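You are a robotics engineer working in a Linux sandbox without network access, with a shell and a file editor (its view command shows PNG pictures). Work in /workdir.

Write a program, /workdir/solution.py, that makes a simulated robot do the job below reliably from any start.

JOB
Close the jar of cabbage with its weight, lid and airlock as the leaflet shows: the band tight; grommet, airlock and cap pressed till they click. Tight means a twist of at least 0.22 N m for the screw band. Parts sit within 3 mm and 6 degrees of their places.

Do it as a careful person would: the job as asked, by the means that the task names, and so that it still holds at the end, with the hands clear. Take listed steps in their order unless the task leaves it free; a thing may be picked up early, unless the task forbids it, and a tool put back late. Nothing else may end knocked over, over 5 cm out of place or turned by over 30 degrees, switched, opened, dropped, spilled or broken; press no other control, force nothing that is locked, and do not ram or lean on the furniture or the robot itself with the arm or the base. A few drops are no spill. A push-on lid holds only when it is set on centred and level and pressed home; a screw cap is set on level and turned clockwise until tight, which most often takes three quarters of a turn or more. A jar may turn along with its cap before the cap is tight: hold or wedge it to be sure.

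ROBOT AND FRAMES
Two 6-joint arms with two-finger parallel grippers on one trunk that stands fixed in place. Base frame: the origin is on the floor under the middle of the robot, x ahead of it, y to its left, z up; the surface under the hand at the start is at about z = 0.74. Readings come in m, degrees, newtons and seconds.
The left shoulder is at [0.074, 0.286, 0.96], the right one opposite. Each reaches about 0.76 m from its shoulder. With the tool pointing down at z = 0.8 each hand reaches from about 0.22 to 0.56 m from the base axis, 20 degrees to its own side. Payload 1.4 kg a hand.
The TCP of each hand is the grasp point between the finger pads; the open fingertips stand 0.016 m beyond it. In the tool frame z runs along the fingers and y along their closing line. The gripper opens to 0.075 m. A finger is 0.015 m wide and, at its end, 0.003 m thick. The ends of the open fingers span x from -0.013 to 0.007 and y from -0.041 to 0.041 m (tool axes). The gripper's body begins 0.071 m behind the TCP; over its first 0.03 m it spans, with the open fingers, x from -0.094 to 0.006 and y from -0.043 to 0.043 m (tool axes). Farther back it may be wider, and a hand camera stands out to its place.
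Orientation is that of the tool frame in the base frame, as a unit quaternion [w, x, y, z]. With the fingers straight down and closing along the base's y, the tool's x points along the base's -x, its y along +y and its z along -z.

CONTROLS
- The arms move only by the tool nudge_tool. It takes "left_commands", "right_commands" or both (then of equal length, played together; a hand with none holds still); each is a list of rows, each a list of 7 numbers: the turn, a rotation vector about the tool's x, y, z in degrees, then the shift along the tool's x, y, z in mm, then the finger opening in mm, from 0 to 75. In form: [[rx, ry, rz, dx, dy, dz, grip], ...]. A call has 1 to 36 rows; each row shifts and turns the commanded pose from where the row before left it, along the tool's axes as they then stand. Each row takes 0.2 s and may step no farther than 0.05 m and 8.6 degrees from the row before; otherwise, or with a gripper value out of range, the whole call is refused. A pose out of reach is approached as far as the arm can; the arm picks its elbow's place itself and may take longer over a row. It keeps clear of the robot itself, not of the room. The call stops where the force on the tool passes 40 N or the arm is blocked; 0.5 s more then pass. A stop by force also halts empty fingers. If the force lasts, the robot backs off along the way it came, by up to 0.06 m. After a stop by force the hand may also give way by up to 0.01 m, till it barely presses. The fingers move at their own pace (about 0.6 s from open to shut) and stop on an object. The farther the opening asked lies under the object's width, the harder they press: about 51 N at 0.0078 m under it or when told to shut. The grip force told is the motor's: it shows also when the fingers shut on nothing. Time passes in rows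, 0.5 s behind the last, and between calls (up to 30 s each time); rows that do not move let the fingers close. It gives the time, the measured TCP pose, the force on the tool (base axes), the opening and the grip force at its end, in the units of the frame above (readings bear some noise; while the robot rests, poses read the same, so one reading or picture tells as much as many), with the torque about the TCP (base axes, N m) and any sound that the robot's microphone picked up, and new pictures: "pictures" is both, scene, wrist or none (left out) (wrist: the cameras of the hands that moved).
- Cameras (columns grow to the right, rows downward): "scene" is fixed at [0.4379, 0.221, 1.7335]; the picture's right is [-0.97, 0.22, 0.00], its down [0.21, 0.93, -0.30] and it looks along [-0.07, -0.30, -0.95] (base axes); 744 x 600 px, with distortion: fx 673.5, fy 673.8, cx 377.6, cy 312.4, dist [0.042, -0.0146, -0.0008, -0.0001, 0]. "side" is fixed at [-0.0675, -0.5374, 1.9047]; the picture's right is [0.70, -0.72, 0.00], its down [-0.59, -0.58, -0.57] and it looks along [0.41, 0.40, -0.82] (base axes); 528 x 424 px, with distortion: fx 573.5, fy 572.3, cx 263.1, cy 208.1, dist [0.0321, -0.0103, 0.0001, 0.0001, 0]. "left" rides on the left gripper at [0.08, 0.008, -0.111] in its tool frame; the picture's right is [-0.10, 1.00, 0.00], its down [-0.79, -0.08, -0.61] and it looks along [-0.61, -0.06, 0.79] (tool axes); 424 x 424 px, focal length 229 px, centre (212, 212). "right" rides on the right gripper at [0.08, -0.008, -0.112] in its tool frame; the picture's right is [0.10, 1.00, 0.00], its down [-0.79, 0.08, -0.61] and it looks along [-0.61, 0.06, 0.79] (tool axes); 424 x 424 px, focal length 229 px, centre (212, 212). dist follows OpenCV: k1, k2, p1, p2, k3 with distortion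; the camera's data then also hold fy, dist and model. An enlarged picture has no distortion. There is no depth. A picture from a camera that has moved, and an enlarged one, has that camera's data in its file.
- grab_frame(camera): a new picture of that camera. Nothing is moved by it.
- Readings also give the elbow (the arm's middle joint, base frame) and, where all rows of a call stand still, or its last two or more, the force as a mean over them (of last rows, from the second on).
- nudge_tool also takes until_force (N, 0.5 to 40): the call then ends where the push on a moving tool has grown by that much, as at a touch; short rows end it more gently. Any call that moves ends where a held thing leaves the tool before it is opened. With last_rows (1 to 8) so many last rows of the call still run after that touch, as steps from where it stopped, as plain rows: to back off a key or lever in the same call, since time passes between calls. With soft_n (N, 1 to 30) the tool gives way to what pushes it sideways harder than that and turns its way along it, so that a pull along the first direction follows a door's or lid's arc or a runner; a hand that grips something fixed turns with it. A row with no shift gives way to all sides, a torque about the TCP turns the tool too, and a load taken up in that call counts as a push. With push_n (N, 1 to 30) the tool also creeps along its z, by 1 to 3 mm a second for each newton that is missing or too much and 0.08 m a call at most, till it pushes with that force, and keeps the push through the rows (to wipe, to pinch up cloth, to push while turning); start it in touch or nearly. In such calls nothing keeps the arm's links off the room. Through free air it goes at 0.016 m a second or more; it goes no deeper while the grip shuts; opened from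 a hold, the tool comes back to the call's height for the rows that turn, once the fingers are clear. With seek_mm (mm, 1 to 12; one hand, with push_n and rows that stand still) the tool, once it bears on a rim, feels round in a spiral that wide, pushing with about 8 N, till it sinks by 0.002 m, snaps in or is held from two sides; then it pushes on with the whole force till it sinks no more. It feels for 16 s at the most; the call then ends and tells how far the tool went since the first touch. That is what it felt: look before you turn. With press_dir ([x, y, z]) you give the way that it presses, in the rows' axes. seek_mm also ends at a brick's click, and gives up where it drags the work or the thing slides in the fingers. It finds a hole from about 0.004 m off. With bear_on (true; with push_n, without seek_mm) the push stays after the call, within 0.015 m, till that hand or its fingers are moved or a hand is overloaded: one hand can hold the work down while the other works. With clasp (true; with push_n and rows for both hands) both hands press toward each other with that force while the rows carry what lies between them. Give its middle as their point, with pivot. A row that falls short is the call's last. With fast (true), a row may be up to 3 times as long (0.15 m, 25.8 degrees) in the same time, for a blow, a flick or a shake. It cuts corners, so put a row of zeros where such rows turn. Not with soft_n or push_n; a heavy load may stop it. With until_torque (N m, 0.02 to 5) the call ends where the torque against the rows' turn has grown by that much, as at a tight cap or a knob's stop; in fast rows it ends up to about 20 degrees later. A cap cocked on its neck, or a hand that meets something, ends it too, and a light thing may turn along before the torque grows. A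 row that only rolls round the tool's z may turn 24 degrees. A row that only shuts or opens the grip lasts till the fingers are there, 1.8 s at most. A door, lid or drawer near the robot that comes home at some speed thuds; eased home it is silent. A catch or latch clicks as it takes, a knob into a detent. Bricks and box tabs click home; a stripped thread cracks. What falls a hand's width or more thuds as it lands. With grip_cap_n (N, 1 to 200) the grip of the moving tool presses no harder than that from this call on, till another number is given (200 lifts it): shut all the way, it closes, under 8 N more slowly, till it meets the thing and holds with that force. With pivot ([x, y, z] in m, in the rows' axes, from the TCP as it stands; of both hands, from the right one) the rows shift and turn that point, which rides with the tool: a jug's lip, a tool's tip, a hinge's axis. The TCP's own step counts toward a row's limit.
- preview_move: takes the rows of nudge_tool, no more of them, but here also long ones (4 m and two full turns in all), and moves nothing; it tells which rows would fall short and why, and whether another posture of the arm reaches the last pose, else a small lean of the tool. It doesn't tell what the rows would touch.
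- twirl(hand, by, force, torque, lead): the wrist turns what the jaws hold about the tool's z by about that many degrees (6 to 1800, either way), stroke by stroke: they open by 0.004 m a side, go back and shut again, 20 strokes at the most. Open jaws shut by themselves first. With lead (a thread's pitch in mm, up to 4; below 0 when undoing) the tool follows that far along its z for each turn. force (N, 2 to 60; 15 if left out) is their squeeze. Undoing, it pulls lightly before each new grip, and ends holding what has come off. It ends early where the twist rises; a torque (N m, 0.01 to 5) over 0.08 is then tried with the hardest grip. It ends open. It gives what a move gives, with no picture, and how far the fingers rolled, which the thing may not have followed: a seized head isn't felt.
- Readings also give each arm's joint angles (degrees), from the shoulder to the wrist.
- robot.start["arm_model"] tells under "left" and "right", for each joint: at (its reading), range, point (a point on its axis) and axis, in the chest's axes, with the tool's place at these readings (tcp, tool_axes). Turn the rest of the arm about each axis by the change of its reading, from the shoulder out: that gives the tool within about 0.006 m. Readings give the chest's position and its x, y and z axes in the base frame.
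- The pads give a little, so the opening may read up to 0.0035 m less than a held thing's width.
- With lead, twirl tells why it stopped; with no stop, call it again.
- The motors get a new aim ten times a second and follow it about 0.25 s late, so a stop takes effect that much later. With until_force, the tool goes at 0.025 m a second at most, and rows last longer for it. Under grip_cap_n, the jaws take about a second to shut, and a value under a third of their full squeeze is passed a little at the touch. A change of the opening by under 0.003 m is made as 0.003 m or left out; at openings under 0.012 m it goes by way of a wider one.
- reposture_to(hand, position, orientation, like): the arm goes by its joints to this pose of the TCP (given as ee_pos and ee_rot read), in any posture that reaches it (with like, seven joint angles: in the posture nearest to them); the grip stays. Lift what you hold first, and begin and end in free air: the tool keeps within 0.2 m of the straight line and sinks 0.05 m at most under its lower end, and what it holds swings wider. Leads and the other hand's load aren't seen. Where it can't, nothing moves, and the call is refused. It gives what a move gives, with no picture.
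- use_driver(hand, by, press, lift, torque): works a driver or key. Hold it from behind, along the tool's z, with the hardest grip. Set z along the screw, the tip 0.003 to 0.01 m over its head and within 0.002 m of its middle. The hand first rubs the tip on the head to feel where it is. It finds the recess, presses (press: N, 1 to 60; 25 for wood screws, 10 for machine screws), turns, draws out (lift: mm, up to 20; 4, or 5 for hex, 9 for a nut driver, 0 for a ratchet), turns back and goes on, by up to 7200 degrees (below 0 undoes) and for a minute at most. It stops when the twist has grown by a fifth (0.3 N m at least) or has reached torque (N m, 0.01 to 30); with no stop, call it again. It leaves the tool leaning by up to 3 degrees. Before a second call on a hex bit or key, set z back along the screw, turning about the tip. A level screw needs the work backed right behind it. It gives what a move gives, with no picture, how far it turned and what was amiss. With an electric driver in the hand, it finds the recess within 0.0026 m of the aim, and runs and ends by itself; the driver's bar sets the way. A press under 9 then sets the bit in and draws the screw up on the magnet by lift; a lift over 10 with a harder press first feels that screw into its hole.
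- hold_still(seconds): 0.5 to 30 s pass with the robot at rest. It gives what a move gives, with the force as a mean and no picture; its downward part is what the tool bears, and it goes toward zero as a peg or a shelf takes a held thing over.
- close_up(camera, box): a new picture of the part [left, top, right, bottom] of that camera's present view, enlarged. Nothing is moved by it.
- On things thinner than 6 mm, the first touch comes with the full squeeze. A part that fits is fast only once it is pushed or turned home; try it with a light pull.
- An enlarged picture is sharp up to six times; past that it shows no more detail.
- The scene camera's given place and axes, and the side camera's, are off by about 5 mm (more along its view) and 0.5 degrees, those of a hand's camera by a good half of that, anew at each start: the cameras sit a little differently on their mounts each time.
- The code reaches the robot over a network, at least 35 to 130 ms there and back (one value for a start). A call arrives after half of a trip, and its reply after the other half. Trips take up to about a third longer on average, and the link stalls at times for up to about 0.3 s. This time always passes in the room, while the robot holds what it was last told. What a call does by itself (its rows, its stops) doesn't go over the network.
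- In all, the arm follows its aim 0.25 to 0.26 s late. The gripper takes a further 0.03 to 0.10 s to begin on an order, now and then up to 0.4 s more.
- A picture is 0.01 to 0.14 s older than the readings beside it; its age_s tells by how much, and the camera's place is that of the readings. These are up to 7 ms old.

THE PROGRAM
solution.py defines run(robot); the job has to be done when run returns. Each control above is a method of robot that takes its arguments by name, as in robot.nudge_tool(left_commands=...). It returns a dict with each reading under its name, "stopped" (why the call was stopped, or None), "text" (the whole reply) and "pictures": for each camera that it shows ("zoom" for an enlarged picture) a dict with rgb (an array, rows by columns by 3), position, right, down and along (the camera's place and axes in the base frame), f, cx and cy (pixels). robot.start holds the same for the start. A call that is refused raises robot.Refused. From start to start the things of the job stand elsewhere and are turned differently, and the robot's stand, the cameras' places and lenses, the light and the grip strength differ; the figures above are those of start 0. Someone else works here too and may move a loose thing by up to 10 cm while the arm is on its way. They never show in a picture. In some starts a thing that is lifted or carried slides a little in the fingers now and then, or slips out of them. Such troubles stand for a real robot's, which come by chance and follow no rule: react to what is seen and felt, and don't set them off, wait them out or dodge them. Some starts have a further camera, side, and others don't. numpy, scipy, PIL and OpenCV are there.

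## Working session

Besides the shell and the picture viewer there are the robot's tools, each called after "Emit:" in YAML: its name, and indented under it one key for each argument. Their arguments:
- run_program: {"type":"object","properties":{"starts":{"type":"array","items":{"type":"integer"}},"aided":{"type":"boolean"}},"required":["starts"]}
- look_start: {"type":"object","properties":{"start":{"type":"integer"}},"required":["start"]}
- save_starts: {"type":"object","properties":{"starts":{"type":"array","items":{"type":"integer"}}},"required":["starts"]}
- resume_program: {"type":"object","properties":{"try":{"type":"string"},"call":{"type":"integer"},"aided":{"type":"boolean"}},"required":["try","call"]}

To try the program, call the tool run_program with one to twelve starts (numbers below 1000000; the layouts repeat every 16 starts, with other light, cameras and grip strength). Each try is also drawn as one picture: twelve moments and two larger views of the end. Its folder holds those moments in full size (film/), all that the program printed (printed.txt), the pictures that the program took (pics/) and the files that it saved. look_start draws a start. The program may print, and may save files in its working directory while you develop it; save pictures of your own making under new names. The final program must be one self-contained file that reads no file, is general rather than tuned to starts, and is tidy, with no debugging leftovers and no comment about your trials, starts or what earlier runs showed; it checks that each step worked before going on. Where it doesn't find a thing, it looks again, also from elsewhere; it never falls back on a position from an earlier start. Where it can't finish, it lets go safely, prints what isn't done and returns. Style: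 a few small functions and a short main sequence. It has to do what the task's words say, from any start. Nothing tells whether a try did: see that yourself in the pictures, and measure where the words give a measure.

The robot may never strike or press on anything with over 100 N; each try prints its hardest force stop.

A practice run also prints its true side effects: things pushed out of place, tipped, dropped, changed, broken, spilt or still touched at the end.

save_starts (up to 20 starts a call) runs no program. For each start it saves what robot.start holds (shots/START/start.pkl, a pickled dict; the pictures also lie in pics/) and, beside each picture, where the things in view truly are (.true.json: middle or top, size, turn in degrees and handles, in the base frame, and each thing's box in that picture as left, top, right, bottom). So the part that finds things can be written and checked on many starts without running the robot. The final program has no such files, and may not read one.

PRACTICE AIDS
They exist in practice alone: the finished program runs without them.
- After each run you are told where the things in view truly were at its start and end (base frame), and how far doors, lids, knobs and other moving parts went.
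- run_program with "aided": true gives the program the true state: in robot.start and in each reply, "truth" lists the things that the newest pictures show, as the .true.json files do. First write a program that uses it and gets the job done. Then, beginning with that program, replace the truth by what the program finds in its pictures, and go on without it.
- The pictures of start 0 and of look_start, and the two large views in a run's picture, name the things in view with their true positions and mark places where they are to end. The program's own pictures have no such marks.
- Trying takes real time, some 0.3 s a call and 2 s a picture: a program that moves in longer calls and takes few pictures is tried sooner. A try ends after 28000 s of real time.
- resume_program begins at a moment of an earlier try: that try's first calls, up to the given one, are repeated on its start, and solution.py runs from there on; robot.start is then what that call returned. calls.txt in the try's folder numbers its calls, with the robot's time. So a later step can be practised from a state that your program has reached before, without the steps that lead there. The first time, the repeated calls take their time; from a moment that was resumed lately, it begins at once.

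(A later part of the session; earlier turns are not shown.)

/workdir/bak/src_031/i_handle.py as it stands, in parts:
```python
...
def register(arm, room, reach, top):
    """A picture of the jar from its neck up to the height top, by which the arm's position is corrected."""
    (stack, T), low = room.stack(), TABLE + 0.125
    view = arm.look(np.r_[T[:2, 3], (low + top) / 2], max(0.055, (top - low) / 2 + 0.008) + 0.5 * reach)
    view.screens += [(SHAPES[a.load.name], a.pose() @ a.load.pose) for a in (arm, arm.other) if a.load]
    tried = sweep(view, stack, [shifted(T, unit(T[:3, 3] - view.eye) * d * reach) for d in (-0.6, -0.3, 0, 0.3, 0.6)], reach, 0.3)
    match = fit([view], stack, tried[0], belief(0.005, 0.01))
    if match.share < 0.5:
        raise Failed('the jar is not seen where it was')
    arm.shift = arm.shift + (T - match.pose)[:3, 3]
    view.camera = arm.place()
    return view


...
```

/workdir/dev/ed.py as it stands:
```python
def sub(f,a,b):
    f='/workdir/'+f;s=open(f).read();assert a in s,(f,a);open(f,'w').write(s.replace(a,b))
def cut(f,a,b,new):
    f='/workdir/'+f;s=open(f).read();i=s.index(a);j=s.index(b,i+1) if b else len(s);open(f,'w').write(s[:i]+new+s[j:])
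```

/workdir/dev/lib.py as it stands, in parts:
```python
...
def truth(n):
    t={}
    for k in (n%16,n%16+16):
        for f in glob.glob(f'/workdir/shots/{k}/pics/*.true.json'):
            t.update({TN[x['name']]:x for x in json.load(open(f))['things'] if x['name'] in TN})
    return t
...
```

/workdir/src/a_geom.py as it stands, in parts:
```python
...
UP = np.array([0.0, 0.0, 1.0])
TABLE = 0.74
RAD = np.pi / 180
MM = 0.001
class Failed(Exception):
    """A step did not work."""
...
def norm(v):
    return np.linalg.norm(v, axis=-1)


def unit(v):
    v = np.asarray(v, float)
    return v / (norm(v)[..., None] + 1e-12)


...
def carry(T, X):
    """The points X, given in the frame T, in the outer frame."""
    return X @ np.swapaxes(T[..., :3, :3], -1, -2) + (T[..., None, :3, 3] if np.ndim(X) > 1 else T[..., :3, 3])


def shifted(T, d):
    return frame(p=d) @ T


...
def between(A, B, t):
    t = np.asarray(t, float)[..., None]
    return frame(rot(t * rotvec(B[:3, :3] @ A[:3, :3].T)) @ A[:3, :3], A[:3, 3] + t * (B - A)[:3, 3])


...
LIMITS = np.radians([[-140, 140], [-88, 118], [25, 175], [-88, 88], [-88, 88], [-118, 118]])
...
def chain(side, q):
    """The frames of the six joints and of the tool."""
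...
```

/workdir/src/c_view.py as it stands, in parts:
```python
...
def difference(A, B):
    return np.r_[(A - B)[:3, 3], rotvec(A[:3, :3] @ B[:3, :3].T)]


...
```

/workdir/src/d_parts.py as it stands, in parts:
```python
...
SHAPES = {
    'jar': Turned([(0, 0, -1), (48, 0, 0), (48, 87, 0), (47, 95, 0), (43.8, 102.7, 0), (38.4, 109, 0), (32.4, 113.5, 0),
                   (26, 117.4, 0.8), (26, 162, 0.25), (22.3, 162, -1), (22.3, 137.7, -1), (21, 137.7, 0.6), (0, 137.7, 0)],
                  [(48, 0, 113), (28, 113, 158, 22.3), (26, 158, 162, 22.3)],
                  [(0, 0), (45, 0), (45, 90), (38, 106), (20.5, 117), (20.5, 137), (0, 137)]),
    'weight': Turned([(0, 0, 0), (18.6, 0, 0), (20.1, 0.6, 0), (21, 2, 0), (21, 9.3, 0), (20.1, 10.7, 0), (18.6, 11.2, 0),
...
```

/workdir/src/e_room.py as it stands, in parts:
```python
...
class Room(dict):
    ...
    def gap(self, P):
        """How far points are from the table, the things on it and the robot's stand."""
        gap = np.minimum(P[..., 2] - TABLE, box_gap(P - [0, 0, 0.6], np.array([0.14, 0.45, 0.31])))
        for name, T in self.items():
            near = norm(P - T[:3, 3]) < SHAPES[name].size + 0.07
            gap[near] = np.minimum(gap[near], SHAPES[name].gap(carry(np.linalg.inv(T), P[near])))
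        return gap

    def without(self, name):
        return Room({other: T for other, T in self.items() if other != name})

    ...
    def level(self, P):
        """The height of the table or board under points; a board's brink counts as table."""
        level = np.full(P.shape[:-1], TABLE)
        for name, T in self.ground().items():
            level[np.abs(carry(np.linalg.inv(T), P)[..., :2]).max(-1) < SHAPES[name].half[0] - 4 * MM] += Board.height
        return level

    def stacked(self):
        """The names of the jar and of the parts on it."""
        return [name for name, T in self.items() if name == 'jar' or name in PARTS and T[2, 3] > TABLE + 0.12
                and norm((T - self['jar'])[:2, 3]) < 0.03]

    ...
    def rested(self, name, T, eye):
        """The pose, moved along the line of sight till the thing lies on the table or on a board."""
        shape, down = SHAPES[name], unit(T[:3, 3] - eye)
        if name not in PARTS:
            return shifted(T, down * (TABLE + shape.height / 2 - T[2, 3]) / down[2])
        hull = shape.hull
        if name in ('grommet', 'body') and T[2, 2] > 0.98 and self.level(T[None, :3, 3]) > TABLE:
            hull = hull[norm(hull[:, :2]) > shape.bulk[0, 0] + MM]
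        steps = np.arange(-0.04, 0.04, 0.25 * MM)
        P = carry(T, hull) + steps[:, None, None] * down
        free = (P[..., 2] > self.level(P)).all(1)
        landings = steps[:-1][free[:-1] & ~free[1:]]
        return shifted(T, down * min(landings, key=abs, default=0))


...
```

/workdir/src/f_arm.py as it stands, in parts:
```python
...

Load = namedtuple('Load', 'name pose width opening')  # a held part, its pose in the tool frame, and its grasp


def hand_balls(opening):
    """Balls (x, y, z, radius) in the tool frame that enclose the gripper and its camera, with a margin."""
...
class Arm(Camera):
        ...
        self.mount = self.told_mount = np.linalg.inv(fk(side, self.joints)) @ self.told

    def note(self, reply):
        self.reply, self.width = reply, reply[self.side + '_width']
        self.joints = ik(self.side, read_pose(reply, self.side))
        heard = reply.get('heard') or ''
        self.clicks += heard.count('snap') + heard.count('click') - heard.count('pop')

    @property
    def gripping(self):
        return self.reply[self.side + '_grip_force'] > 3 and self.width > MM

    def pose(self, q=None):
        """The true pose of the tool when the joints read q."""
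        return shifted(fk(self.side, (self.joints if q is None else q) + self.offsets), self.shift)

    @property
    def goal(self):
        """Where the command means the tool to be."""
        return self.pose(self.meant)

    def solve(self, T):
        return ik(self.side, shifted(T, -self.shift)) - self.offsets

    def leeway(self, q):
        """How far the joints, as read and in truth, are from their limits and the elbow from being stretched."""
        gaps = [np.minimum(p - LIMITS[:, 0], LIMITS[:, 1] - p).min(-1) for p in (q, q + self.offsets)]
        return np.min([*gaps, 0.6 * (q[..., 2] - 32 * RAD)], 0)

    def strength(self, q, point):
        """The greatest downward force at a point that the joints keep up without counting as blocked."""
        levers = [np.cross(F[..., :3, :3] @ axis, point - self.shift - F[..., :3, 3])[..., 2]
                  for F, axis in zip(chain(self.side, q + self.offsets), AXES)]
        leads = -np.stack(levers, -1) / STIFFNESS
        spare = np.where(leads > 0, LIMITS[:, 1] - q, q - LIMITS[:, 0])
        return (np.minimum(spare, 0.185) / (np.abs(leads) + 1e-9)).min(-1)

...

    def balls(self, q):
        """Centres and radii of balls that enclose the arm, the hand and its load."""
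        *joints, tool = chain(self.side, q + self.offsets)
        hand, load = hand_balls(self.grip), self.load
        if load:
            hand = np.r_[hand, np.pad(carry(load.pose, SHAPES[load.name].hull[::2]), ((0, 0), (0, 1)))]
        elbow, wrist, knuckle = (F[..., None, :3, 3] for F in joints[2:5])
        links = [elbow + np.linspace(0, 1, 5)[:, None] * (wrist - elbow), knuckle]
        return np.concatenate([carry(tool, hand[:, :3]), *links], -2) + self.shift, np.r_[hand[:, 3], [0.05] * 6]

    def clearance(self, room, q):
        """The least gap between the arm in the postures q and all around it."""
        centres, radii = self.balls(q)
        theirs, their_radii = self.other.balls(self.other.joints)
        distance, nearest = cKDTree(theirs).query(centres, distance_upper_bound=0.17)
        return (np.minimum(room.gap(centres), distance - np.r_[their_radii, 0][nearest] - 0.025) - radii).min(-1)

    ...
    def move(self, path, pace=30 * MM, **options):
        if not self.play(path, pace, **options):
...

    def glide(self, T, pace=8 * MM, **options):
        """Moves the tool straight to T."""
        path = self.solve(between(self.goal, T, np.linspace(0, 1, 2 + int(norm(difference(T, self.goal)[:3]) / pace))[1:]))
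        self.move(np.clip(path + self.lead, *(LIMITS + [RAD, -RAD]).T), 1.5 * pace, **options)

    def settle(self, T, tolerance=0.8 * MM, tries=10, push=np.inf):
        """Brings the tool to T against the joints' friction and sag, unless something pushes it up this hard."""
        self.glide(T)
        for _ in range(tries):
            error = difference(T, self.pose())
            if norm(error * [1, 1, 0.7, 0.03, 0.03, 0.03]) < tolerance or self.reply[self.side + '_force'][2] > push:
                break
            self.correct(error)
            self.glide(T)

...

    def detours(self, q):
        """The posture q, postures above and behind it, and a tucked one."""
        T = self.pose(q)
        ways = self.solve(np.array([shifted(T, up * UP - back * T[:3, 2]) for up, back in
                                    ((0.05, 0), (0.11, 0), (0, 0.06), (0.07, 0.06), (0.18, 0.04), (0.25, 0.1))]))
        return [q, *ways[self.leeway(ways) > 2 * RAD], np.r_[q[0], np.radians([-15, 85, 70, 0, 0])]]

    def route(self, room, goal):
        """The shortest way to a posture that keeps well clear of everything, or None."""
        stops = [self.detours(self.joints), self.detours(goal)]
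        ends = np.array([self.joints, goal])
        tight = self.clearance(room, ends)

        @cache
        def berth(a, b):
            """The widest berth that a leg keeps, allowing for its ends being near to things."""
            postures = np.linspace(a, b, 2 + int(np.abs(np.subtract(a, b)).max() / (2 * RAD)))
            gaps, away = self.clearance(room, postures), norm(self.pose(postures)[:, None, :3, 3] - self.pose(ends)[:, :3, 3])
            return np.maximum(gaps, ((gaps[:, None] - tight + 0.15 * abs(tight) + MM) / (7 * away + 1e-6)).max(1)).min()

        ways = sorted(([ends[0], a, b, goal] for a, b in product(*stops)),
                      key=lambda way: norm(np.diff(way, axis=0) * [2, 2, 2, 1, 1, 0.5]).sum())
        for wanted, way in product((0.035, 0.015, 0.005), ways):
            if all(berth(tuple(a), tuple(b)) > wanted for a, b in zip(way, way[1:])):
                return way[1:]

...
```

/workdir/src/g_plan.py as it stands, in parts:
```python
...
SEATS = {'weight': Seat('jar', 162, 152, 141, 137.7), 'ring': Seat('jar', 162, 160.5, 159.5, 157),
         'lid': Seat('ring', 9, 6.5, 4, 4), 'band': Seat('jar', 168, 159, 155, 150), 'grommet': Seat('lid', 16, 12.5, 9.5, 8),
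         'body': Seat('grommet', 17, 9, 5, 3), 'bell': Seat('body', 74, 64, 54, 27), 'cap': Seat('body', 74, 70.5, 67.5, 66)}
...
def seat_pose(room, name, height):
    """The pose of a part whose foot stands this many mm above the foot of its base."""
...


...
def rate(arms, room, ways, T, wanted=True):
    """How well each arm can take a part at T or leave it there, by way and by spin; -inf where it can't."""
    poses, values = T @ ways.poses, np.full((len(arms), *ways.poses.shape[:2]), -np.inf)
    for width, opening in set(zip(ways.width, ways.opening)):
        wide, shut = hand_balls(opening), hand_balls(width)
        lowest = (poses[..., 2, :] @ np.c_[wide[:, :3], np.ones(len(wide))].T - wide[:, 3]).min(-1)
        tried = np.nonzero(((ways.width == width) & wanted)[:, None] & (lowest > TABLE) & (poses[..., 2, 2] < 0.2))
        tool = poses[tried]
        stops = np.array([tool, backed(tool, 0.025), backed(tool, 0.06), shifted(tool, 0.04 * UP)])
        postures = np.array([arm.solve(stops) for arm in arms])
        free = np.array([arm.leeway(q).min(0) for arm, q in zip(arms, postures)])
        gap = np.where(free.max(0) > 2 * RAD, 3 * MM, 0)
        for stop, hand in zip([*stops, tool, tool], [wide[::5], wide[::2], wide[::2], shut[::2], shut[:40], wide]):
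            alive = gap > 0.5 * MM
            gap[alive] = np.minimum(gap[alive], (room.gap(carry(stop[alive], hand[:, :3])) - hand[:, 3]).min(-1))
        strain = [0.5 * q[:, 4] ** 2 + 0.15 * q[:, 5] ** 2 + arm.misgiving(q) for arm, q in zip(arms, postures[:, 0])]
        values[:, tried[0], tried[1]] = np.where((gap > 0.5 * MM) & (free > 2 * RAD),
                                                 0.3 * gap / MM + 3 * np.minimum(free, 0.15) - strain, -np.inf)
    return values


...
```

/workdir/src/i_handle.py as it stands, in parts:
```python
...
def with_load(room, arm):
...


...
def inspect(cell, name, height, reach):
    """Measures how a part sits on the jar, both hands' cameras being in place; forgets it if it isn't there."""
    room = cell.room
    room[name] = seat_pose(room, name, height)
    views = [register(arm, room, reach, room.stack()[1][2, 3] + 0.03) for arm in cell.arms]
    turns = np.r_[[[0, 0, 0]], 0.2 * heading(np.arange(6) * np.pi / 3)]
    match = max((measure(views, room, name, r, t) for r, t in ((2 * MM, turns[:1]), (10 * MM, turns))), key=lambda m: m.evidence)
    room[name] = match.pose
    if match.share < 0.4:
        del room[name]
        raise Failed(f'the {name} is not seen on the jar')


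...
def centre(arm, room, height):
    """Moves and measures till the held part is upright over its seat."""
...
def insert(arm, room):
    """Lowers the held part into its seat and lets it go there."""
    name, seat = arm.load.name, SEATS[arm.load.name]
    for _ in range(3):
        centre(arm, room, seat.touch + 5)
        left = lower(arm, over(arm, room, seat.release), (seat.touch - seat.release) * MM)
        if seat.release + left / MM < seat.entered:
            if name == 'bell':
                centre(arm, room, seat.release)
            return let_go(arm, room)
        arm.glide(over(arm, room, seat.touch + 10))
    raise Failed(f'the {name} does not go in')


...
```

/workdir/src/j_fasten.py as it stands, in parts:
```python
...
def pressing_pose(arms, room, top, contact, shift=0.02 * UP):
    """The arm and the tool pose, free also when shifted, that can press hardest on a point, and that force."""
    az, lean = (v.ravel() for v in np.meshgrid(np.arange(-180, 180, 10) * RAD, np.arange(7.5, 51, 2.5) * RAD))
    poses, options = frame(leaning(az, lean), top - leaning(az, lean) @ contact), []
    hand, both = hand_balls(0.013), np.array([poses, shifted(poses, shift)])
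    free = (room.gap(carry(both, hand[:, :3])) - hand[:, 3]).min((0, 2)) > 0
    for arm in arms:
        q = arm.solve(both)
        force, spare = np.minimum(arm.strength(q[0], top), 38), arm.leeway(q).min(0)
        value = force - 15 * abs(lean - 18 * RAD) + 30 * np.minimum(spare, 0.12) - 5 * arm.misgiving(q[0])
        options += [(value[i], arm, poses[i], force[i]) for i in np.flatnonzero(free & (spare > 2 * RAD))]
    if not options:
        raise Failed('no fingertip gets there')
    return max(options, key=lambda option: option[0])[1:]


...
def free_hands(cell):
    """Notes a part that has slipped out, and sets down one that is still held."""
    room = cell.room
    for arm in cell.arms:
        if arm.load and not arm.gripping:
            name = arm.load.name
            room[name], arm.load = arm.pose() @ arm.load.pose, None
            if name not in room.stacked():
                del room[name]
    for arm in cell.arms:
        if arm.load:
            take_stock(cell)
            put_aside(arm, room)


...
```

```bash
cd /workdir && cat src/b_shapes.py; cat dev/wrap.py; cat dev/sum.sh; cat dev/lib.py | head -80
```

```text
# ---------------------------------------------------------------- shapes

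def posed(centre, axis):
    return frame(rot(align(UP, unit(np.asarray(axis) + [1e-6, 0, 0]))), centre)


def tube_gap(P, radius, low, high, bore=-1.0):
    """Signed distance of points from a cylinder or tube about the z axis."""
    r, h = norm(P[..., :2]), np.abs(P[..., 2] - (low + high) / 2) - (high - low) / 2
    r = np.maximum(r - radius, bore - r)
    return np.hypot(np.maximum(r, 0), np.maximum(h, 0)) + np.minimum(np.maximum(r, h), 0)


def box_gap(P, half):
    d = np.abs(P) - half
    return norm(np.maximum(d, 0)) + np.minimum(d.max(-1), 0)


def strokes(corners, step):
    """Points and tangents along a chain of straight lines."""
    X, tangents = [], []
    for a, b in zip(corners[:-1], corners[1:]):
        n = max(1, round(norm(b - a) / step))
        X.append(a + np.outer((np.arange(n) + 0.5) / n, b - a))
        tangents.append(np.tile(unit(b - a), (n, 1)))
    return np.concatenate(X), np.concatenate(tangents)


class Turned:
    """A solid of revolution about z, its origin at half height.

    profile: (radius, height, crispness of the circle there), anticlockwise, in mm.
    bulk: tubes (radius, from, to, bore) that enclose it. core: its opaque part, if it is see-through.
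    """

    def __init__(self, profile, bulk, core=None):
        profile = np.array(profile, float)
        self.height = profile[:, 1].max() * MM
        self.bulk = np.array([(*tube, -1000)[:4] for tube in bulk]) * MM - [0, self.height / 2, self.height / 2, 0]
        self.corners, self.crisp = profile[:, :2] * MM - [0, self.height / 2], profile[:, 2]
        self.radius = self.corners[:, 0].max()
        self.size = np.hypot(self.radius, self.height / 2)
        self.step = min(2 * MM, self.size / 14)
        self.sides = np.roll(self.corners, -1, 0) - self.corners
        self.normals = unit(self.sides[:, ::-1] * [1, -1])
        self.convex = np.sum(np.roll(self.normals, 1, 0) * self.sides, 1) < 0
        counts = (2 * np.pi * self.corners[:, 0] / self.step).astype(int) * (self.crisp >= 0)
        self.circle = np.repeat(np.arange(len(counts)), counts)
        self.phase = np.concatenate([(np.arange(n) + 0.5) / max(n, 1) for n in counts]) * 2 * np.pi
        self.clear = core is not None
        solid = np.zeros((int(self.height * 1e4) + 9, int(self.radius * 1e4) + 4), np.uint8)
        cv2.fillPoly(solid, [np.round(np.array(core or profile)[:, :2] * 10 + [0, 4]).astype(np.int32)], 1)
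        self.solid = cv2.erode(solid, np.ones((3, 3), np.uint8)) > 0
        self.hull = np.array([k * r * heading(t) + h * UP for r, *ends, _ in self.bulk for h in ends
                              for k in (1, 0.75) for t in np.arange(16) * np.pi / 8])

    def gap(self, P):
        return np.min([tube_gap(P, *c) for c in self.bulk], 0)

    def contains(self, P):
        rows, columns = self.solid.shape
        return self.solid[np.clip(((P[..., 2] + self.height / 2) * 1e4 + 4.5).astype(int), 0, rows - 1),
                          np.clip((norm(P[..., :2]) * 1e4 + 0.5).astype(int), 0, columns - 1)]

    def edges(self, eye):
        """The points, tangents and weights of the edges seen from eye."""
        k, az, far = self.circle, np.arctan2(eye[1], eye[0]), norm(eye[:2]) + 1e-9
        out = heading(self.phase + az)
        X = [out * self.corners[k, :1] + UP * self.corners[k, 1:]]
        sight = np.c_[np.sum((eye - X[0]) * out, 1), eye[2] - X[0][:, 2]]
        below, above = np.sum(self.normals[k - 1] * sight, 1), np.sum(self.normals[k] * sight, 1)
        crease = (below > 0) & (above > 0) | self.clear
        weights = [np.where((below * above < 0) & self.convex[k], 1, self.crisp[k] * crease)]
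        tangents = [np.cross(UP, out)]
        for n, p, side, crisp in zip(self.normals, self.corners, self.sides, self.crisp):
            cos = (p[0] - n[1] * (eye[2] - p[1]) / n[0]) / far if n[0] > 0.2 and crisp >= 0 else 2
            count = round(norm(side) * far / norm(eye) / self.step)
            for sign in (1, -1) if abs(cos) < 1 and count else ():
                plane = np.array([heading(az + sign * np.arccos(cos)), UP])
                X.append((p + np.outer((np.arange(count) + 0.5) / count, side)) @ plane)
                tangents.append(np.tile(unit(side) @ plane, (count, 1)))
                weights.append(np.ones(count))
        X, tangents, weights = map(np.concatenate, (X, tangents, weights))
        keep = np.flatnonzero(weights)
        reach = np.r_[0.3, 0.6, np.arange(1, 2000 * self.size, 500 * self.step)] * MM
        keep = keep[~self.contains(X[keep, None] + unit(eye - X[keep])[:, None] * reach[:, None]).any(1)]
        return X[keep], tangents[keep], weights[keep]


def hidden(X, eye, screens):
    """Which points lie behind one of the screens (shape, pose), seen from eye."""
    behind = np.zeros(len(X), bool)
    for screen, S in screens:
        P = carry(np.linalg.inv(S), X)
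        sight = unit(carry(np.linalg.inv(S), eye) - P)
        reach = np.linspace(-1.5, 1.5, 60) * screen.size - np.sum(P * sight, 1)[:, None]
        behind |= screen.contains(P[:, None] + sight[:, None] * np.maximum(reach, MM)[..., None]).any(1)
    return behind


class Stack:
    """Things (shape, pose) that sit on one another, taken as one."""
    size, step = 0.04, 2 * MM

    def __init__(self, members):
        self.members = members

    def edges(self, eye):
        found = []
        for shape, T in self.members:
            X, tangents, weights = shape.edges(carry(np.linalg.inv(T), eye))
            X = carry(T, X)
            seen = ~hidden(X, eye, [member for member in self.members if member[0] is not shape]) & (X[:, 2] > -0.08)
            found.append((X[seen], tangents[seen] @ T[:3, :3].T, weights[seen] * shape.step / self.step))
        return tuple(map(np.concatenate, zip(*found)))


class Board:
    """A square wooden board with rounded corners."""
    height = 18 * MM

    def __init__(self, width):
        self.half = np.array([width, width, self.height]) / 2
        self.size, self.step, corner = norm(self.half), 4 * MM, 9 * MM
        outline = [(width / 2 - corner) * 2 ** 0.5 * heading((k + 0.5) * np.pi / 2) + corner * heading((k + t) * np.pi / 2)
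                   for k in range(4) for t in (0, 0.33, 0.67, 1)]
        self.outline, self.tangents = strokes(np.array(outline + outline[:1]), self.step)
        self.hull = self.outline + UP * self.height / 2

    def gap(self, P):
        return box_gap(P, self.half)

    def contains(self, P):
        return self.gap(P) < -MM

    def edges(self, eye):
        X, lift = self.outline, UP * self.height / 2
        near = np.sum((eye - X) * np.cross(self.tangents, UP), 1) > 0.04 * eye[2]
        return (np.r_[X + lift, X[near] - lift], np.r_[self.tangents, self.tangents[near]],
                np.r_[np.ones(len(X)), np.full(near.sum(), 0.5)])


class Leaflet:
    """A sheet that leans back on a prop; its foot runs along y."""
    half = np.array([0.0965, 0.21, 0.1325])
    height, size, step = 2 * half[2], norm(half), 0.01
    hull = np.array([(x, y, z) for x, z in ((-1, -1), (0.39, 1), (1, -1)) for y in (-1, 1)]) * half

    def gap(self, P):
        face = unit(np.cross(self.hull[2] - self.hull[0], [0, 1, 0]))
        return np.maximum(box_gap(P, self.half), (P - self.hull[0]) @ face) - 8 * MM

    def edges(self, eye):
        X, tangents = strokes(self.hull[[0, 1, 3, 2, 0]], self.step)
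        return X, tangents, np.ones(len(X))


class Fingers:
    """The gripper's fingers in the tool frame, at a given opening."""
    size, step = 0.04, 1.5 * MM

    def __init__(self, opening):
        self.half = opening / 2

    def edges(self, eye):
        lines = [[(6.08, 0.3, 15.93), (6.08, 2.44, 15.93), (6.17, 7.52, -12.41), (6.47, 15.63, -32.31)],
                 [(-4.49, 0, 15.75), (-26.2, 0.46, -8.05)]]
        parts = [strokes((np.array(line) * MM + [0, self.half, 0]) * [1, s, 1], self.step)
                 for line in lines for s in (1, -1)]
        X, tangents = map(np.concatenate, zip(*parts))
        return X, tangents, np.ones(len(X))

    @staticmethod
    def section(z):
        """How far back a finger reaches and how thick it is at z, all in mm."""
        return np.interp(z, [-56, -8, 16], [-105, -26, -4.5]), np.interp(z, [-56, -32, -12, 16], [25, 15.6, 7.5, 2.5])

    def contains(self, P, margin=0.7):
        x, y, z = P[..., 0] / MM, (np.abs(P[..., 1]) - self.half) / MM, P[..., 2] / MM
        back, thick = self.section(z)
        finger = (y > -margin) & (y < thick + margin) & (z < 16 + margin) & (x > back - margin)
        return (x < 6.2 + margin) & (z > -170) & (x > -106) & (finger | (z < -68) & (np.abs(P[..., 1]) < 0.045))




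# ================================================================ dev wrapper
import os, pickle, contextlib, traceback, sys, time, zlib
np.set_printoptions(precision=2, suppress=True, linewidth=200)
TN={'fermenting jar':'jar','clay weight':'weight','sealing ring':'ring','pierced lid':'lid','screw band':'band','rubber grommet':'grommet','airlock body':'body','float bell':'bell','airlock cap':'cap','lid board':'lid board','airlock board':'airlock board','airlock leaflet':'leaflet'}
class Spy:
    def __init__(s, robot):
        s._r = robot; s.start = robot.start; s.Refused = robot.Refused; s.n = 0; s.truth = {}
        s._f = open('log.pkl', 'wb'); s._put('start', {}, robot.start)
    def _put(s, name, kw, r):
        e = dict(r)
        if e.get('pictures'): e['pictures'] = {k: dict(p, rgb=cv2.imencode('.png', p['rgb'])[1]) for k, p in e['pictures'].items()}
        pickle.dump((name, kw, e), s._f); s._f.flush()
        for t in r.get('truth') or []:
            if t['name'] in TN: s.truth[TN[t['name']]] = t
    def __getattr__(s, name):
        def call(**kw):
            r = getattr(s._r, name)(**kw); s.n += 1; s._put(name, kw, r)
            if r.get('stopped') or r.get('heard'): print(f'  [{s.n}] STOPPED:' if r.get('stopped') else f'  [{s.n}]', r['stopped'] or '', r.get('heard') or '')
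            return r
        return call
_main = run
def run(robot):
    global SPY
    with open('out.txt', 'w', buffering=1) as f, contextlib.redirect_stdout(f):
        SPY = Spy(robot); t0 = time.process_time()
        try: _main(SPY)
        except BaseException: traceback.print_exc(file=f)
        print('calls', SPY.n, 'cpu', round(time.process_time() - t0))
_vi = View.__init__
def _init(s, *a, **k): _vi(s, *a, **k); s.gains = a[1] if len(a) > 1 else 1; s.n = SPY.n if 'SPY' in globals() else 0
View.__init__ = _init
_fit = fit
def fit(views, shape, T, prior, slack=1.5 * MM, who=None):
    m = _fit(views, shape, T, prior, slack)
    if who not in ('polish', '<genexpr>', '<listcomp>', 'recognise') and 'SPY' in globals():
        nm = lambda sh: next((k for k, v in SHAPES.items() if v is sh), None) or ([(nm(a), b) for a, b in sh.members] if hasattr(sh, 'members') else 2 * getattr(sh, 'half', 0))
        with open('fits.pkl', 'ab') as f:
            pickle.dump((who, nm(shape), [(v.n, v.camera, [(nm(a), b) for a, b in v.screens]) for v in views], T, tuple(m)), f)
    return m
def _fmt(T0,T): return difference(T,T0)/np.repeat([MM,RAD],3)
def _trace(name,after=None,before=None):
    f=globals().get(name)
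    if f is None: return
    def safe(h,*a,**k):
        try: h and h(*a,**k)
        except Exception as e: print('trace error',name,repr(e))
    def g(*a,**k):
        safe(before,*a,**k)
        try: r=f(*a,**k)
        except Failed: _last['failed']=name;raise
        safe(after,r,*a,**k)
        return r
    globals()[name]=g
_last={}
_fit2=fit
def fit(views,shape,T,prior,slack=1.5*MM):
    m=_fit2(views,shape,T,prior,slack,who=sys._getframe(1).f_code.co_name);_last.update(m=m,T=T,views=views,shape=shape);return m
def P_(*a): print(f'  [{SPY.n}]',*a)
def tr_(name):
    t,j=SPY.truth.get(name),SPY.truth.get('jar')
    return '' if not t or not j else f"TRUE {np.round(np.array(t['centre'])*1000-np.array(j['centre'])*[1000,1000,0]-[0,0,740+SHAPES[name].height*500])} t{t['tilt']}"
def rel_(room,name): return np.round((room[name][:3,3]-room['jar'][:3,3]*[1,1,0])/MM-[0,0,740+SHAPES[name].height*500],1),f't{angle(room[name][:3,2],UP)/RAD:.0f}'
def save_(cell,tag):
    pickle.dump(([{k:v for k,v in a.__dict__.items() if k not in('robot','other','wide','load')} for a in cell.arms+cell.cameras],dict(cell.room),SPY.start,SPY.n),open(f'state_{tag}.pkl','wb'))
def _rec(r,views,room,name,spot):
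    b=r[0];riv=next((x for x in r if angle(x.pose[:3,2],b.pose[:3,2])>25*RAD),b)
    P_('recognise',name,len(views),f'sh {b.share:.2f} ev {b.evidence:.1f} riv {riv.evidence:.1f} t{angle(b.pose[:3,2],UP)/RAD:.0f}',b.pose[:2,3])
_trace('recognise',_rec)
_trace('install',None,lambda cell,name:(print('=====',name,SPY.n,'cpu',round(time.process_time())),save_(cell,name)))
_trace('locate',lambda r,cell,name:P_('located',name,*rel_(cell.room,name),tr_(name)))
_trace('match_jar',lambda m,cam,room,*a:P_('jar',round(m.share,2),(m.pose-room.stack()[1])[:2,3]/MM,*[SPY.truth['jar'][k] for k in('centre','yaw','tilt') if 'jar' in SPY.truth]))
_trace('plan',lambda m,arms,room,name:P_('NO PLAN') if m is None else P_('plan',m.arm.side,'lean',round(np.arctan2(-m.pick[2,0],-m.pick[2,2])/RAD),'w',m.width/MM,m.pick[:3,3]/MM,'value',round(m.value,2),None if m.place is None else (m.place[:3,3],m.place[:3,2])))
_trace('register',lambda r,arm,room,*a:P_('register',arm.side,round(judge(r,*room.stack())[0],2),((arm.shift-_last['shift'])/MM).round(1),'elbow',round(arm.joints[2]/RAD)),lambda arm,*a:_last.update(shift=arm.shift))
_trace('measure',lambda m,views,room,name,*a:P_('  measure',name,[round(float(judge(v,SHAPES[name],m.pose)[0]),2) for v in views],'moved',_fmt(room[name],m.pose)[:5].round(1),'at',*rel_(Room(room,**{name:m.pose}),name),tr_(name)))
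_trace('aim_at',lambda r,arm,room,name:P_('aim',name,round(_last['m'].share,2),*rel_(room,name),tr_(name)))
_trace('take',lambda r,room,name,move:P_('took',name,'width',round(move.arm.width/MM,1),move.arm.reply[move.arm.side+'_grip_force']))
_trace('lower',lambda r,arm,T,*a:P_('lowered, left',round(r/MM,1),_fmt(T,arm.pose()).round(1)))
_trace('inspect',lambda r,cell,name,*a:P_('INSPECT',name,np.round(off_seat(cell.room,name),1),tr_(name)))
_trace('pressing_pose',lambda r,*a:P_('pressing',r[0].side,'lean',round(angle(-r[1][:3,2],UP)/RAD),'most',round(r[2])))
_trace('longest_stroke',lambda r,*a:P_('stroke',r[0].arm.side,'lean',round(np.arctan2(-r[0].pick[2,0],-r[0].pick[2,2])/RAD),round(r[1]/RAD)))
_trace('turn_stroke',lambda r,arm,start,axis,stroke,tw:P_('turned',round(r/RAD),np.array(tw[-6:]),'off',_fmt(turned(start,-r*UP,axis),arm.pose())[:3].round(1)))
_bear=Arm.bear
def _b(s,poses,force,point,ahead=0.):
    r=_bear(s,poses,force,point,ahead)
    with open('bear.txt','a') as f: print(SPY.n,sys._getframe(1).f_code.co_name,force,r,_fmt(poses[-1],s.pose()).round(1),s.reply[s.side+'_force'],s.reply[s.side+'_ft_torque'],round(s.width/MM,1),s.reply.get('heard') or '',file=f)
    return r
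Arm.bear=_b
if os.path.exists('/workdir/dev/resume.txt'):
    _path,_part=open('/workdir/dev/resume.txt').read().split()
    def survey(cell):
        A,R,start,n=pickle.load(open(f'/workdir/runs/{_path}/state_{_part}.pkl','rb'))
        for a,d in zip(cell.arms+cell.cameras,A): a.__dict__.update(d)
        cell.room.update(R);SPY.n=n;open('first.txt','w').write(str(n))
    def warm_up(arm,room): pass
    _ci=Cell.__init__
    def _c(s,robot): robot.start=pickle.load(open(f'/workdir/runs/{_path}/state_{_part}.pkl','rb'))[2];_ci(s,robot)
    Cell.__init__=_c
    _install=install
    def install(cell,name):
        if PARTS.index(name)>=PARTS.index(_part): _install(cell,name)
#!/bin/bash
# usage: sum.sh 032  -> one summary per run
for d in /workdir/runs/$1_start*; do echo "## $(basename $d): $(grep -v '^  \[' $d/out.txt | sed -e 's/===== \([a-z]*\) \([0-9]*\) cpu.*/[\1 \2]/' | cut -c1-160 | tr '\n' ' ')"; grep -E 'STOPPED|thud|crack' $d/out.txt | cut -c1-150 | head -8; done
import glob,pickle,sys,json,time,os
for _f in sorted(glob.glob('/workdir/src/*.py')): exec(compile(open(_f).read(),_f,'exec'))
sys.path.insert(0,'/workdir/dev')
from mont import mont
np.set_printoptions(precision=2,suppress=True,linewidth=200)
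TN={'fermenting jar':'jar','clay weight':'weight','sealing ring':'ring','pierced lid':'lid','screw band':'band','rubber grommet':'grommet','airlock body':'body','float bell':'bell','airlock cap':'cap','lid board':'lid board','airlock board':'airlock board','airlock leaflet':'leaflet'}
def truth(n):
    t={}
    for k in (n%16,n%16+16):
        for f in glob.glob(f'/workdir/shots/{k}/pics/*.true.json'):
            t.update({TN[x['name']]:x for x in json.load(open(f))['things'] if x['name'] in TN})
    return t
def overlay(v,items,crop=None,z=1,gamma=0.7):
    im=cv2.resize((255*(v.rgb/255.)**gamma).astype(np.uint8),None,fx=z,fy=z,interpolation=cv2.INTER_CUBIC)
    for sh,T in items:
        X,u,n,w,_=v.outline(sh,T)
        for p,k in zip((u+.5)*z-.5,w): cv2.circle(im,tuple(np.round(p*16).astype(int)),10,(0,255,0) if k>=1 else (255,0,255),-1,cv2.LINE_AA,4)
    if crop:
        sh,T=items[0];r=sh.size*v.scale(T[:3,3])*crop*z;c=v.pixel(T[:3,3])*z
        im=cv2.warpAffine(im,np.array([[1,0,int(r-c[0])],[0,1,int(r-c[1])]],float),(int(2*r),int(2*r)))
    return im
def grid(v,T,R,H,k=8,gamma=.7):
    a=T[:3,2];e=unit(np.cross(a,v.eye-T[:3,3]));r,h=np.meshgrid(np.arange(-R*k,R*k)/k,np.arange((H+5)*k,-5*k,-1)/k)
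    u=v.pixel(T[:3,3]+(r[...,None]*e+(h[...,None]-H/2)*a)*MM).astype(np.float32)
    im=cv2.remap((255*(v.rgb/255)**gamma).astype(np.uint8),u,None,cv2.INTER_CUBIC)
    for hh in range(0,int(H)+5,5):
        y=int((H+5-hh)*k);cv2.putText(im,str(hh),(0,y+4),0,.4,(255,255,0))
        for rr in range(-int(R//5)*5,int(R),5): cv2.circle(im,(int((R+rr)*k),y),1,(255,0,0),-1)
    return im
def sub(f,a,b):
    s=open(f).read();assert a in s,(f,a);open(f,'w').write(s.replace(a,b))
def dots(v,sh,T,crop=1.25,size=330,more=()):
    z=size/(2*crop*sh.size*v.scale(T[:3,3]));c=v.pixel(T[:3,3]);A=np.array([[z,0,size/2-c[0]*z],[0,z,size/2-c[1]*z]])
    im=cv2.warpAffine(np.clip(255*(v.rgb/255)**.8,0,255).astype(np.uint8),A,(size,size),flags=cv2.INTER_CUBIC)
    for sh,T in [(sh,T),*more]:
      X,u,n,w,_=v.outline(sh,T)
      if len(X)==0: continue
      sp=max(.13*sh.step*v.scale(T[:3,3]),1);o,s=v.crossings(u,n,int(2.5*sp)+2);m=(s*np.exp(-.5*(o/sp)**2)).max(1)
      for p,k in zip(u@A[:,:2].T+A[:,2],m): cv2.circle(im,tuple(np.round(p*16).astype(int)),20,(int(255*(1-k)),int(255*k),0),-1,cv2.LINE_AA,4)
    return im
def load(run):
    L=[];f=open(f'/workdir/runs/{run}/log.pkl','rb')
    while True:
        try: e=pickle.load(f)
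        except Exception: return L
        for p in (e[2].get('pictures') or {}).values(): p['rgb']=cv2.imdecode(p['rgb'],1)
        L.append(e)
def shape_of(k): return SHAPES[k] if isinstance(k,str) else Stack([(shape_of(a),b) for a,b in k]) if isinstance(k,list) else Fingers(k)
def fits(run):
    L=load(run);out=[];f=open(f'/workdir/runs/{run}/fits.pkl','rb');sh=shape_of
    first=int(open(f'/workdir/runs/{run}/first.txt').read()) if os.path.exists(f'/workdir/runs/{run}/first.txt') else 0
    while True:
        try: who,name,V,T,m=pickle.load(f)
        except EOFError: return out
        views=[]
        for n,C,S in V:
            v=View(L[n-first][2]['pictures']['zoom']);v.camera=C;v.screens=[(sh(a),b) for a,b in S];v.n=n;views.append(v)
        out.append((who,name,views,T,Match(*m)))
def state(path):
    A,R,start,n=pickle.load(open(path,'rb'))
    class Rb: pass
    r=Rb();r.start=start
    arms=[Arm(r,s) for s in('right','left')];arms[0].other,arms[1].other=arms[1],arms[0]
    for a,d in zip(arms,A): a.__dict__.update(d)
    return arms,Room(R)
def show(run,pick=lambda who,name,n:True,size=330,cols=4,crop=1.3):
    ims=[];lab=[]
    for who,name,V,T,m in fits(run):
        nm=name if isinstance(name,str) else 'stack' if isinstance(name,list) else 'fingers'
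        if pick(who,nm,V[0].n):
            for v in V: ims.append(dots(v,shape_of(name),m.pose,crop=crop,size=size));lab.append(f'{v.n} {who} {nm} {m.share:.2f}')
    mont(ims,'/tmp/m.png',cols,size,lab)
def dataset(n):
    run=os.path.basename(glob.glob(f'/workdir/runs/0[23][90]_start{n}')[0]);L=load(run)
    room,surveyed,tr,d,data=pickle.load(open(f'/workdir/runs/{run}/views.pkl','rb'));out={}
    for k,V in data.items():
        out[k]=[]
        for i,C,g,S in V:
            v=View(L[i][2]['pictures']['zoom'],g);v.camera=C;v.screens=[(shape_of(a),b) for a,b in S];v.n=i;out[k].append(v)
    return Room(room),out,{TN[t['name']]:t for t in L[0][2]['truth']},L
```

```bash
cd /workdir && cp -r src bak/src_033 && cat > /tmp/e1.py <<'EOF'
exec(open('/workdir/dev/ed.py').read())
f='src/f_arm.py'
sub(f,'''    def leeway(self, q):
        """How far the joints, as read and in truth, are from their limits and the elbow from being stretched."""
        gaps = [np.minimum(p - LIMITS[:, 0], LIMITS[:, 1] - p).min(-1) for p in (q, q + self.offsets)]
        return np.min([*gaps, 0.6 * (q[..., 2] - 32 * RAD)], 0)
''','''    @property
    def limits(self):
        """The least and the greatest readings at which the joints are within their range, as read and in truth."""
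        return LIMITS[:, 0] - np.minimum(self.offsets, 0), LIMITS[:, 1] - np.maximum(self.offsets, 0)

    def leeway(self, q):
        """How far the joints are from their limits and the elbow from being stretched."""
        low, high = self.limits
        return np.minimum(np.minimum(q - low, high - q).min(-1), 0.6 * (q[..., 2] - 32 * RAD))
''')
cut(f,'    def balls(self, q):','    def clearance(','''    def links(self, q):
        """Centres of balls that enclose the forearm and the wrist's motors."""
        elbow, wrist, knuckle = chain(self.side, q + self.offsets)[2:5]
        forearm = elbow[..., None, :3, 3] + np.linspace(0, 1, 5)[:, None] * (wrist - elbow)[..., None, :3, 3]
        return np.concatenate([forearm, carry(knuckle, np.outer([0, 0.06], UP))], -2) + self.shift

    def elbow_room(self, room, q):
        return room.gap(self.links(q)).min(-1) - LINK

    def balls(self, q):
        """Centres and radii of balls that enclose the arm, the hand and its load."""
        hand, load, links = hand_balls(self.grip), self.load, self.links(q)
        if load:
            hand = np.r_[hand, np.pad(carry(load.pose, SHAPES[load.name].hull[::2]), ((0, 0), (0, 1)))]
        return np.concatenate([carry(self.pose(q), hand[:, :3]), links], -2), np.r_[hand[:, 3], [LINK] * links.shape[-2]]

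''')
sub(f,"and its grasp\n","and its grasp\nLINK = 0.05  # the radius of the balls that enclose an arm's links\n")
cut(f,'    def glide(','    def settle(','''    def glide(self, T, pace=8 * MM):
        """Moves the tool straight to T."""
        path = self.solve(between(self.goal, T, np.linspace(0, 1, 2 + int(norm(difference(T, self.goal)[:3]) / pace))[1:]))
        if norm(difference(T, self.pose(np.clip(path[-1], *self.limits)))[:3]) > 3 * MM:
            raise Failed(f'the {self.side} arm does not reach')
        self.move(np.clip(np.clip(path, *self.limits) + self.lead, *(LIMITS + [RAD, -RAD]).T), 1.5 * pace)

''')
cut(f,'    def detours(','    def route(','''    def detours(self, q, toward):
        """The posture q, postures above it, behind it and beside it toward another, and a tucked one."""
        T = self.pose(q)
        directions = np.array([UP, -T[:3, 2], unit((self.pose(toward) - T)[:3, 3] * [1, 1, 0])])
        shifts = [(50, 0, 0), (110, 0, 0), (0, 60, 0), (70, 60, 0), (180, 40, 0), (250, 100, 0), (20, 0, 85)]
        ways = self.solve(shifted(T, shifts @ directions * MM))
        return [q, *ways[self.leeway(ways) > 2 * RAD], np.r_[q[0], np.radians([-15, 85, 70, 0, 0])]]

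''')
sub(f,"stops = [self.detours(self.joints), self.detours(goal)]","stops = [self.detours(self.joints, goal), self.detours(goal, self.joints)]")
f='src/g_plan.py'
sub(f,'''        strain = [0.5''','''        for arm, q, spare in zip(arms, postures, free):
            alive = (gap > 0.5 * MM) & (spare > 2 * RAD)
            spare[alive] = np.minimum(spare[alive], 4 * arm.elbow_room(room, q[0, alive]))
        strain = [0.5''')
f='src/j_fasten.py'
sub(f,"np.minimum(arm.strength(q[0], top), 38), arm.leeway(q).min(0)","np.minimum(arm.strength(q[0], top), 38), np.minimum(arm.leeway(q), 4 * arm.elbow_room(room, q)).min(0)")
sub(f,'''            room[name], arm.load = arm.pose() @ arm.load.pose, None
            if name not in room.stacked():
                del room[name]
''','''            if name in with_load(room, arm).stacked():
                room[name] = seat_pose(room, name, SEATS[name].home)
            arm.load = None
''')
f='src/e_room.py'
sub(f,"self.level(T[None, :3, 3]) > TABLE:","self.without('lid board').level(T[None, :3, 3]) > TABLE:")
f='src/i_handle.py'
sub(f,"if match.share < 0.4:\n        del","if match.share < 0.5:\n        del")
sub(f,'''            if name == 'bell':
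                centre(arm, room, seat.release)
''','')
EOF
python3 /tmp/e1.py && grep -n "glide(" src/*.py | grep -v "def " | grep "=" ; cat dev/b1.py; cat dev/ed.py; python3 dev/b1.py 033; python3 dev/b1.py 032; python3 dev/b1.py 031
```

```text
exec(open('/workdir/dev/lib.py').read())
for d in sorted(glob.glob(f'/workdir/runs/{sys.argv[1]}_start*')):
    run=os.path.basename(d)
    if 'INSPECT bell' not in open(d+'/out.txt').read(): continue
    f=open(d+'/fits.pkl','rb');F=[]
    while True:
        try: F.append(pickle.load(f))
        except EOFError: break
    held=[x for x in F if x[0]=='measure' and x[1]=='bell' and x[4][0][2,3]>0.97];fin=[x for x in F if x[0]=='measure' and x[1]=='bell' and x[4][0][2,3]<0.96 and x[2][0][0]>held[-1][2][0][0]]
    body=[x for x in F if x[0]=='measure' and x[1]=='body' and x[2][0][0]<=held[-1][2][0][0]][-1][4][0]
    tool=[b for a,b in held[-1][2][0][2] if not isinstance(a,str)][0];y=unit(tool[:3,1]*[1,1,0]);x=np.cross(y,UP);B=np.array([x,y])
    rel=lambda T:(B@(body[:3,:3]@(np.linalg.inv(body)@T)[:3,3]*0+body[:3,:3]@((np.linalg.inv(body)@T)[:3,3]*[1,1,0]))/MM).round(1)
    tl=lambda T:(B@T[:3,2]/RAD).round(1)
    h=held[-1][4][0];e=max(fin[:3],key=lambda x:x[4][2])[4][0]
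    print(run,'lean',round(angle(-tool[:3,2],UP)/RAD),'rounds',len([x for x in held if x[4][0][2,3]<0.99])//2,'body tilt',tl(body),'release',rel(h),tl(h),round((h-body)[2,3]/MM+21,1),'final',rel(e),tl(e),'|',norm(rel(e)).round(1))
def sub(f,a,b):
    f='/workdir/'+f;s=open(f).read();assert a in s,(f,a);open(f,'w').write(s.replace(a,b))
def cut(f,a,b,new):
    f='/workdir/'+f;s=open(f).read();i=s.index(a);j=s.index(b,i+1) if b else len(s);open(f,'w').write(s[:i]+new+s[j:])
033_start80 lean 24 rounds 6 body tilt [ 0.4 -0.5] release [-0.2 -0.8] [-1.  -0.2] 54.2 final [-0.8  1.8] [ 0.2 -1. ] | 2.0
033_start82 lean 72 rounds 2 body tilt [-0.2 -0.1] release [ 0.3 -0.5] [-0.1 -0.2] 53.6 final [ 1.6 -0. ] [-1.4 -2. ] | 1.6
033_start84 lean 30 rounds 6 body tilt [ 0.4 -0.2] release [-1.4  0.1] [ 0.7 -0.5] 54.6 final [-1.2  0.1] [ 0.5 -0.5] | 1.2
033_start85 lean 23 rounds 6 body tilt [ 0.1 -0.6] release [-3.  -0.5] [-1.7 -1.5] 53.1 final [ 1.  -2.2] [ 2.1 -3.4] | 2.4
033_start87 lean 95 rounds 6 body tilt [0.1 0.7] release [-0.1 -1.1] [-0.4  0.1] 54.0 final [-4.9 -1.9] [-1.3  1. ] | 5.3
033_start93 lean 43 rounds 1 body tilt [ 0.5 -0.1] release [ 0.2 -0.1] [-0.2 -0.4] 52.0 final [ 1.6 -1.9] [ 0.8 -4.8] | 2.5
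033_start94 lean 88 rounds 5 body tilt [ 0.  -0.5] release [-0.2 -0.3] [0.5 0.4] 53.2 final [ 0.2 -0.1] [-0.2 -0.5] | 0.2
033_start95 lean 23 rounds 2 body tilt [ 0.1 -0.5] release [-0.1  0.5] [-0.1  0.2] 54.1 final [0.9 1.4] [-1.4 -0.4] | 1.7
032_start64 lean 24 rounds 0 body tilt [ 0.1 -0.5] release [-0.1  0.8] [-0.3 -0.1] 79.0 final [-2.2  0.9] [-1.8 -0.7] | 2.4
032_start67 lean 22 rounds 0 body tilt [ 0.1 -0.5] release [-0.7  0.4] [ 0.5 -0.3] 78.4 final [-1.7 -2.1] [-2.5 -0.8] | 2.7
032_start68 lean 24 rounds 0 body tilt [ 0.5 -0.3] release [-0.5  0.9] [-0.4 -1.3] 79.4 final [ 0.  -3.2] [ 0.1 -1.2] | 3.2
032_start76 lean 26 rounds 0 body tilt [ 0.2 -0.4] release [-0.2  0.2] [-0.6  0.2] 79.4 final [-2.3 -1. ] [-1.  -0.9] | 2.5
031_start73 lean 24 rounds 0 body tilt [ 0.3 -0.5] release [-0.1  0.3] [ 0.4 -0. ] 78.1 final [ 0.4 -0.1] [-0.5 -1.3] | 0.4
031_start75 lean 21 rounds 0 body tilt [0.9 0.1] release [0.3 0.1] [-0.7 -0.7] 80.1 final [0.5 2.6] [-0.4  1.1] | 2.6
```

```bash
cd /workdir && grep -H "INSPECT bell\|INSPECT body" runs/03[123]_start*/out.txt | awk -F'runs/' '{print $2}' | cut -c1-130 | awk '{k=$1 $3 $4; a[k]=$0} END{for(k in a) print a[k]}' | sort; ls runs/033_start80; tail -30 runs/033_start80/printed.txt | cut -c1-400
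```

```text
031_start73/out.txt:  [632] INSPECT body [0.1 4.7 0.4] TRUE [  1.   0. 174.] t0
031_start73/out.txt:  [734] INSPECT bell [ 0.3 27.1  1.5] TRUE [  1.   0. 199.] t0
031_start75/out.txt:  [701] INSPECT body [0.2 4.9 0.8] TRUE [  1.   0. 174.] t0
031_start75/out.txt:  [846] INSPECT bell [ 2.5 26.8  1.2] TRUE [  2.   2. 199.] t0
032_start64/out.txt:  [841] INSPECT body [0.  4.8 0.7] TRUE [  0.   0. 174.] t0
032_start64/out.txt:  [936] INSPECT bell [ 2.6 27.1  2. ] TRUE [ -2.  -1. 199.] t2
032_start65/out.txt:  [998] INSPECT body [ 5.5  9.4 10.1] TRUE [  2.  -5. 178.] t10
032_start67/out.txt:  [746] INSPECT body [0.  4.7 0.2] TRUE [ -1.   0. 174.] t0
032_start67/out.txt:  [840] INSPECT bell [ 2.5 27.1  2.6] TRUE [ -1.  -3. 199.] t0
032_start68/out.txt:  [837] INSPECT body [0.5 5.7 1.1] TRUE [  1.   0. 175.] t0
032_start68/out.txt:  [975] INSPECT bell [ 2.6 27.1  2.9] TRUE [  2.  -2. 199.] t2
032_start72/out.txt:  [952] INSPECT body [0.1 4.7 0.8] TRUE [  0.   1. 174.] t0
032_start76/out.txt:  [702] INSPECT body [0.1 4.8 0.3] TRUE [  1.   0. 174.] t0
032_start76/out.txt:  [828] INSPECT bell [ 2.5 27.   1.4] TRUE [ -1.  -2. 199.] t3
033_start80/out.txt:  [742] INSPECT body [0.1 3.3 0.8] TRUE [  0.   0. 172.] t0
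033_start80/out.txt:  [896] INSPECT bell [ 2.3 27.1  1. ] TRUE [ -2.   0. 199.] t0
033_start82/out.txt:  [799] INSPECT body [0.1 3.1 0.1] TRUE [  0.   1. 172.] t0
033_start82/out.txt:  [915] INSPECT bell [ 1.7 27.3  2.8] TRUE [  2.   1. 199.] t0
033_start84/out.txt:  [1014] INSPECT bell [ 1.5 27.   0.7] TRUE [ -1.   0. 199.] t0
033_start84/out.txt:  [884] INSPECT body [0.1 3.1 0.3] TRUE [  0.   0. 172.] t0
033_start85/out.txt:  [681] INSPECT body [0.1 3.2 0.7] TRUE [  0.   1. 172.] t0
033_start85/out.txt:  [815] INSPECT bell [ 2.2 27.2  3.8] TRUE [  2.   0. 199.] t3
033_start87/out.txt:  [733] INSPECT body [0.1 3.1 0.6] TRUE [  1.   0. 172.] t0
033_start87/out.txt:  [965] INSPECT bell [ 3.1 27.4  1.5] TRUE [  0.  -2. 199.] t1
033_start93/out.txt:  [865] INSPECT body [0.  3.1 0.5] TRUE [  1.   0. 172.] t0
033_start93/out.txt:  [930] INSPECT bell [ 2.5 26.9  5.4] TRUE [  2.   0. 199.] t6
033_start94/out.txt:  [1069] INSPECT bell [ 0.2 27.   0.5] TRUE [  0.   1. 199.] t0
033_start94/out.txt:  [798] INSPECT body [0.  3.1 0.3] TRUE [  0.   0. 172.] t0
033_start95/out.txt:  [723] INSPECT body [0.  3.1 1.2] TRUE [  0.   0. 172.] t0
033_start95/out.txt:  [800] INSPECT bell [ 1.9 27.3  1.5] TRUE [  1.   2. 199.] t0
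bear.txt
calls.txt
film
film.png
fits.pkl
log.pkl
out.txt
pics
printed.txt
solution.py
state_band.pkl
state_bell.pkl
state_body.pkl
state_cap.pkl
state_grommet.pkl
state_lid.pkl
state_ring.pkl
state_weight.pkl
```

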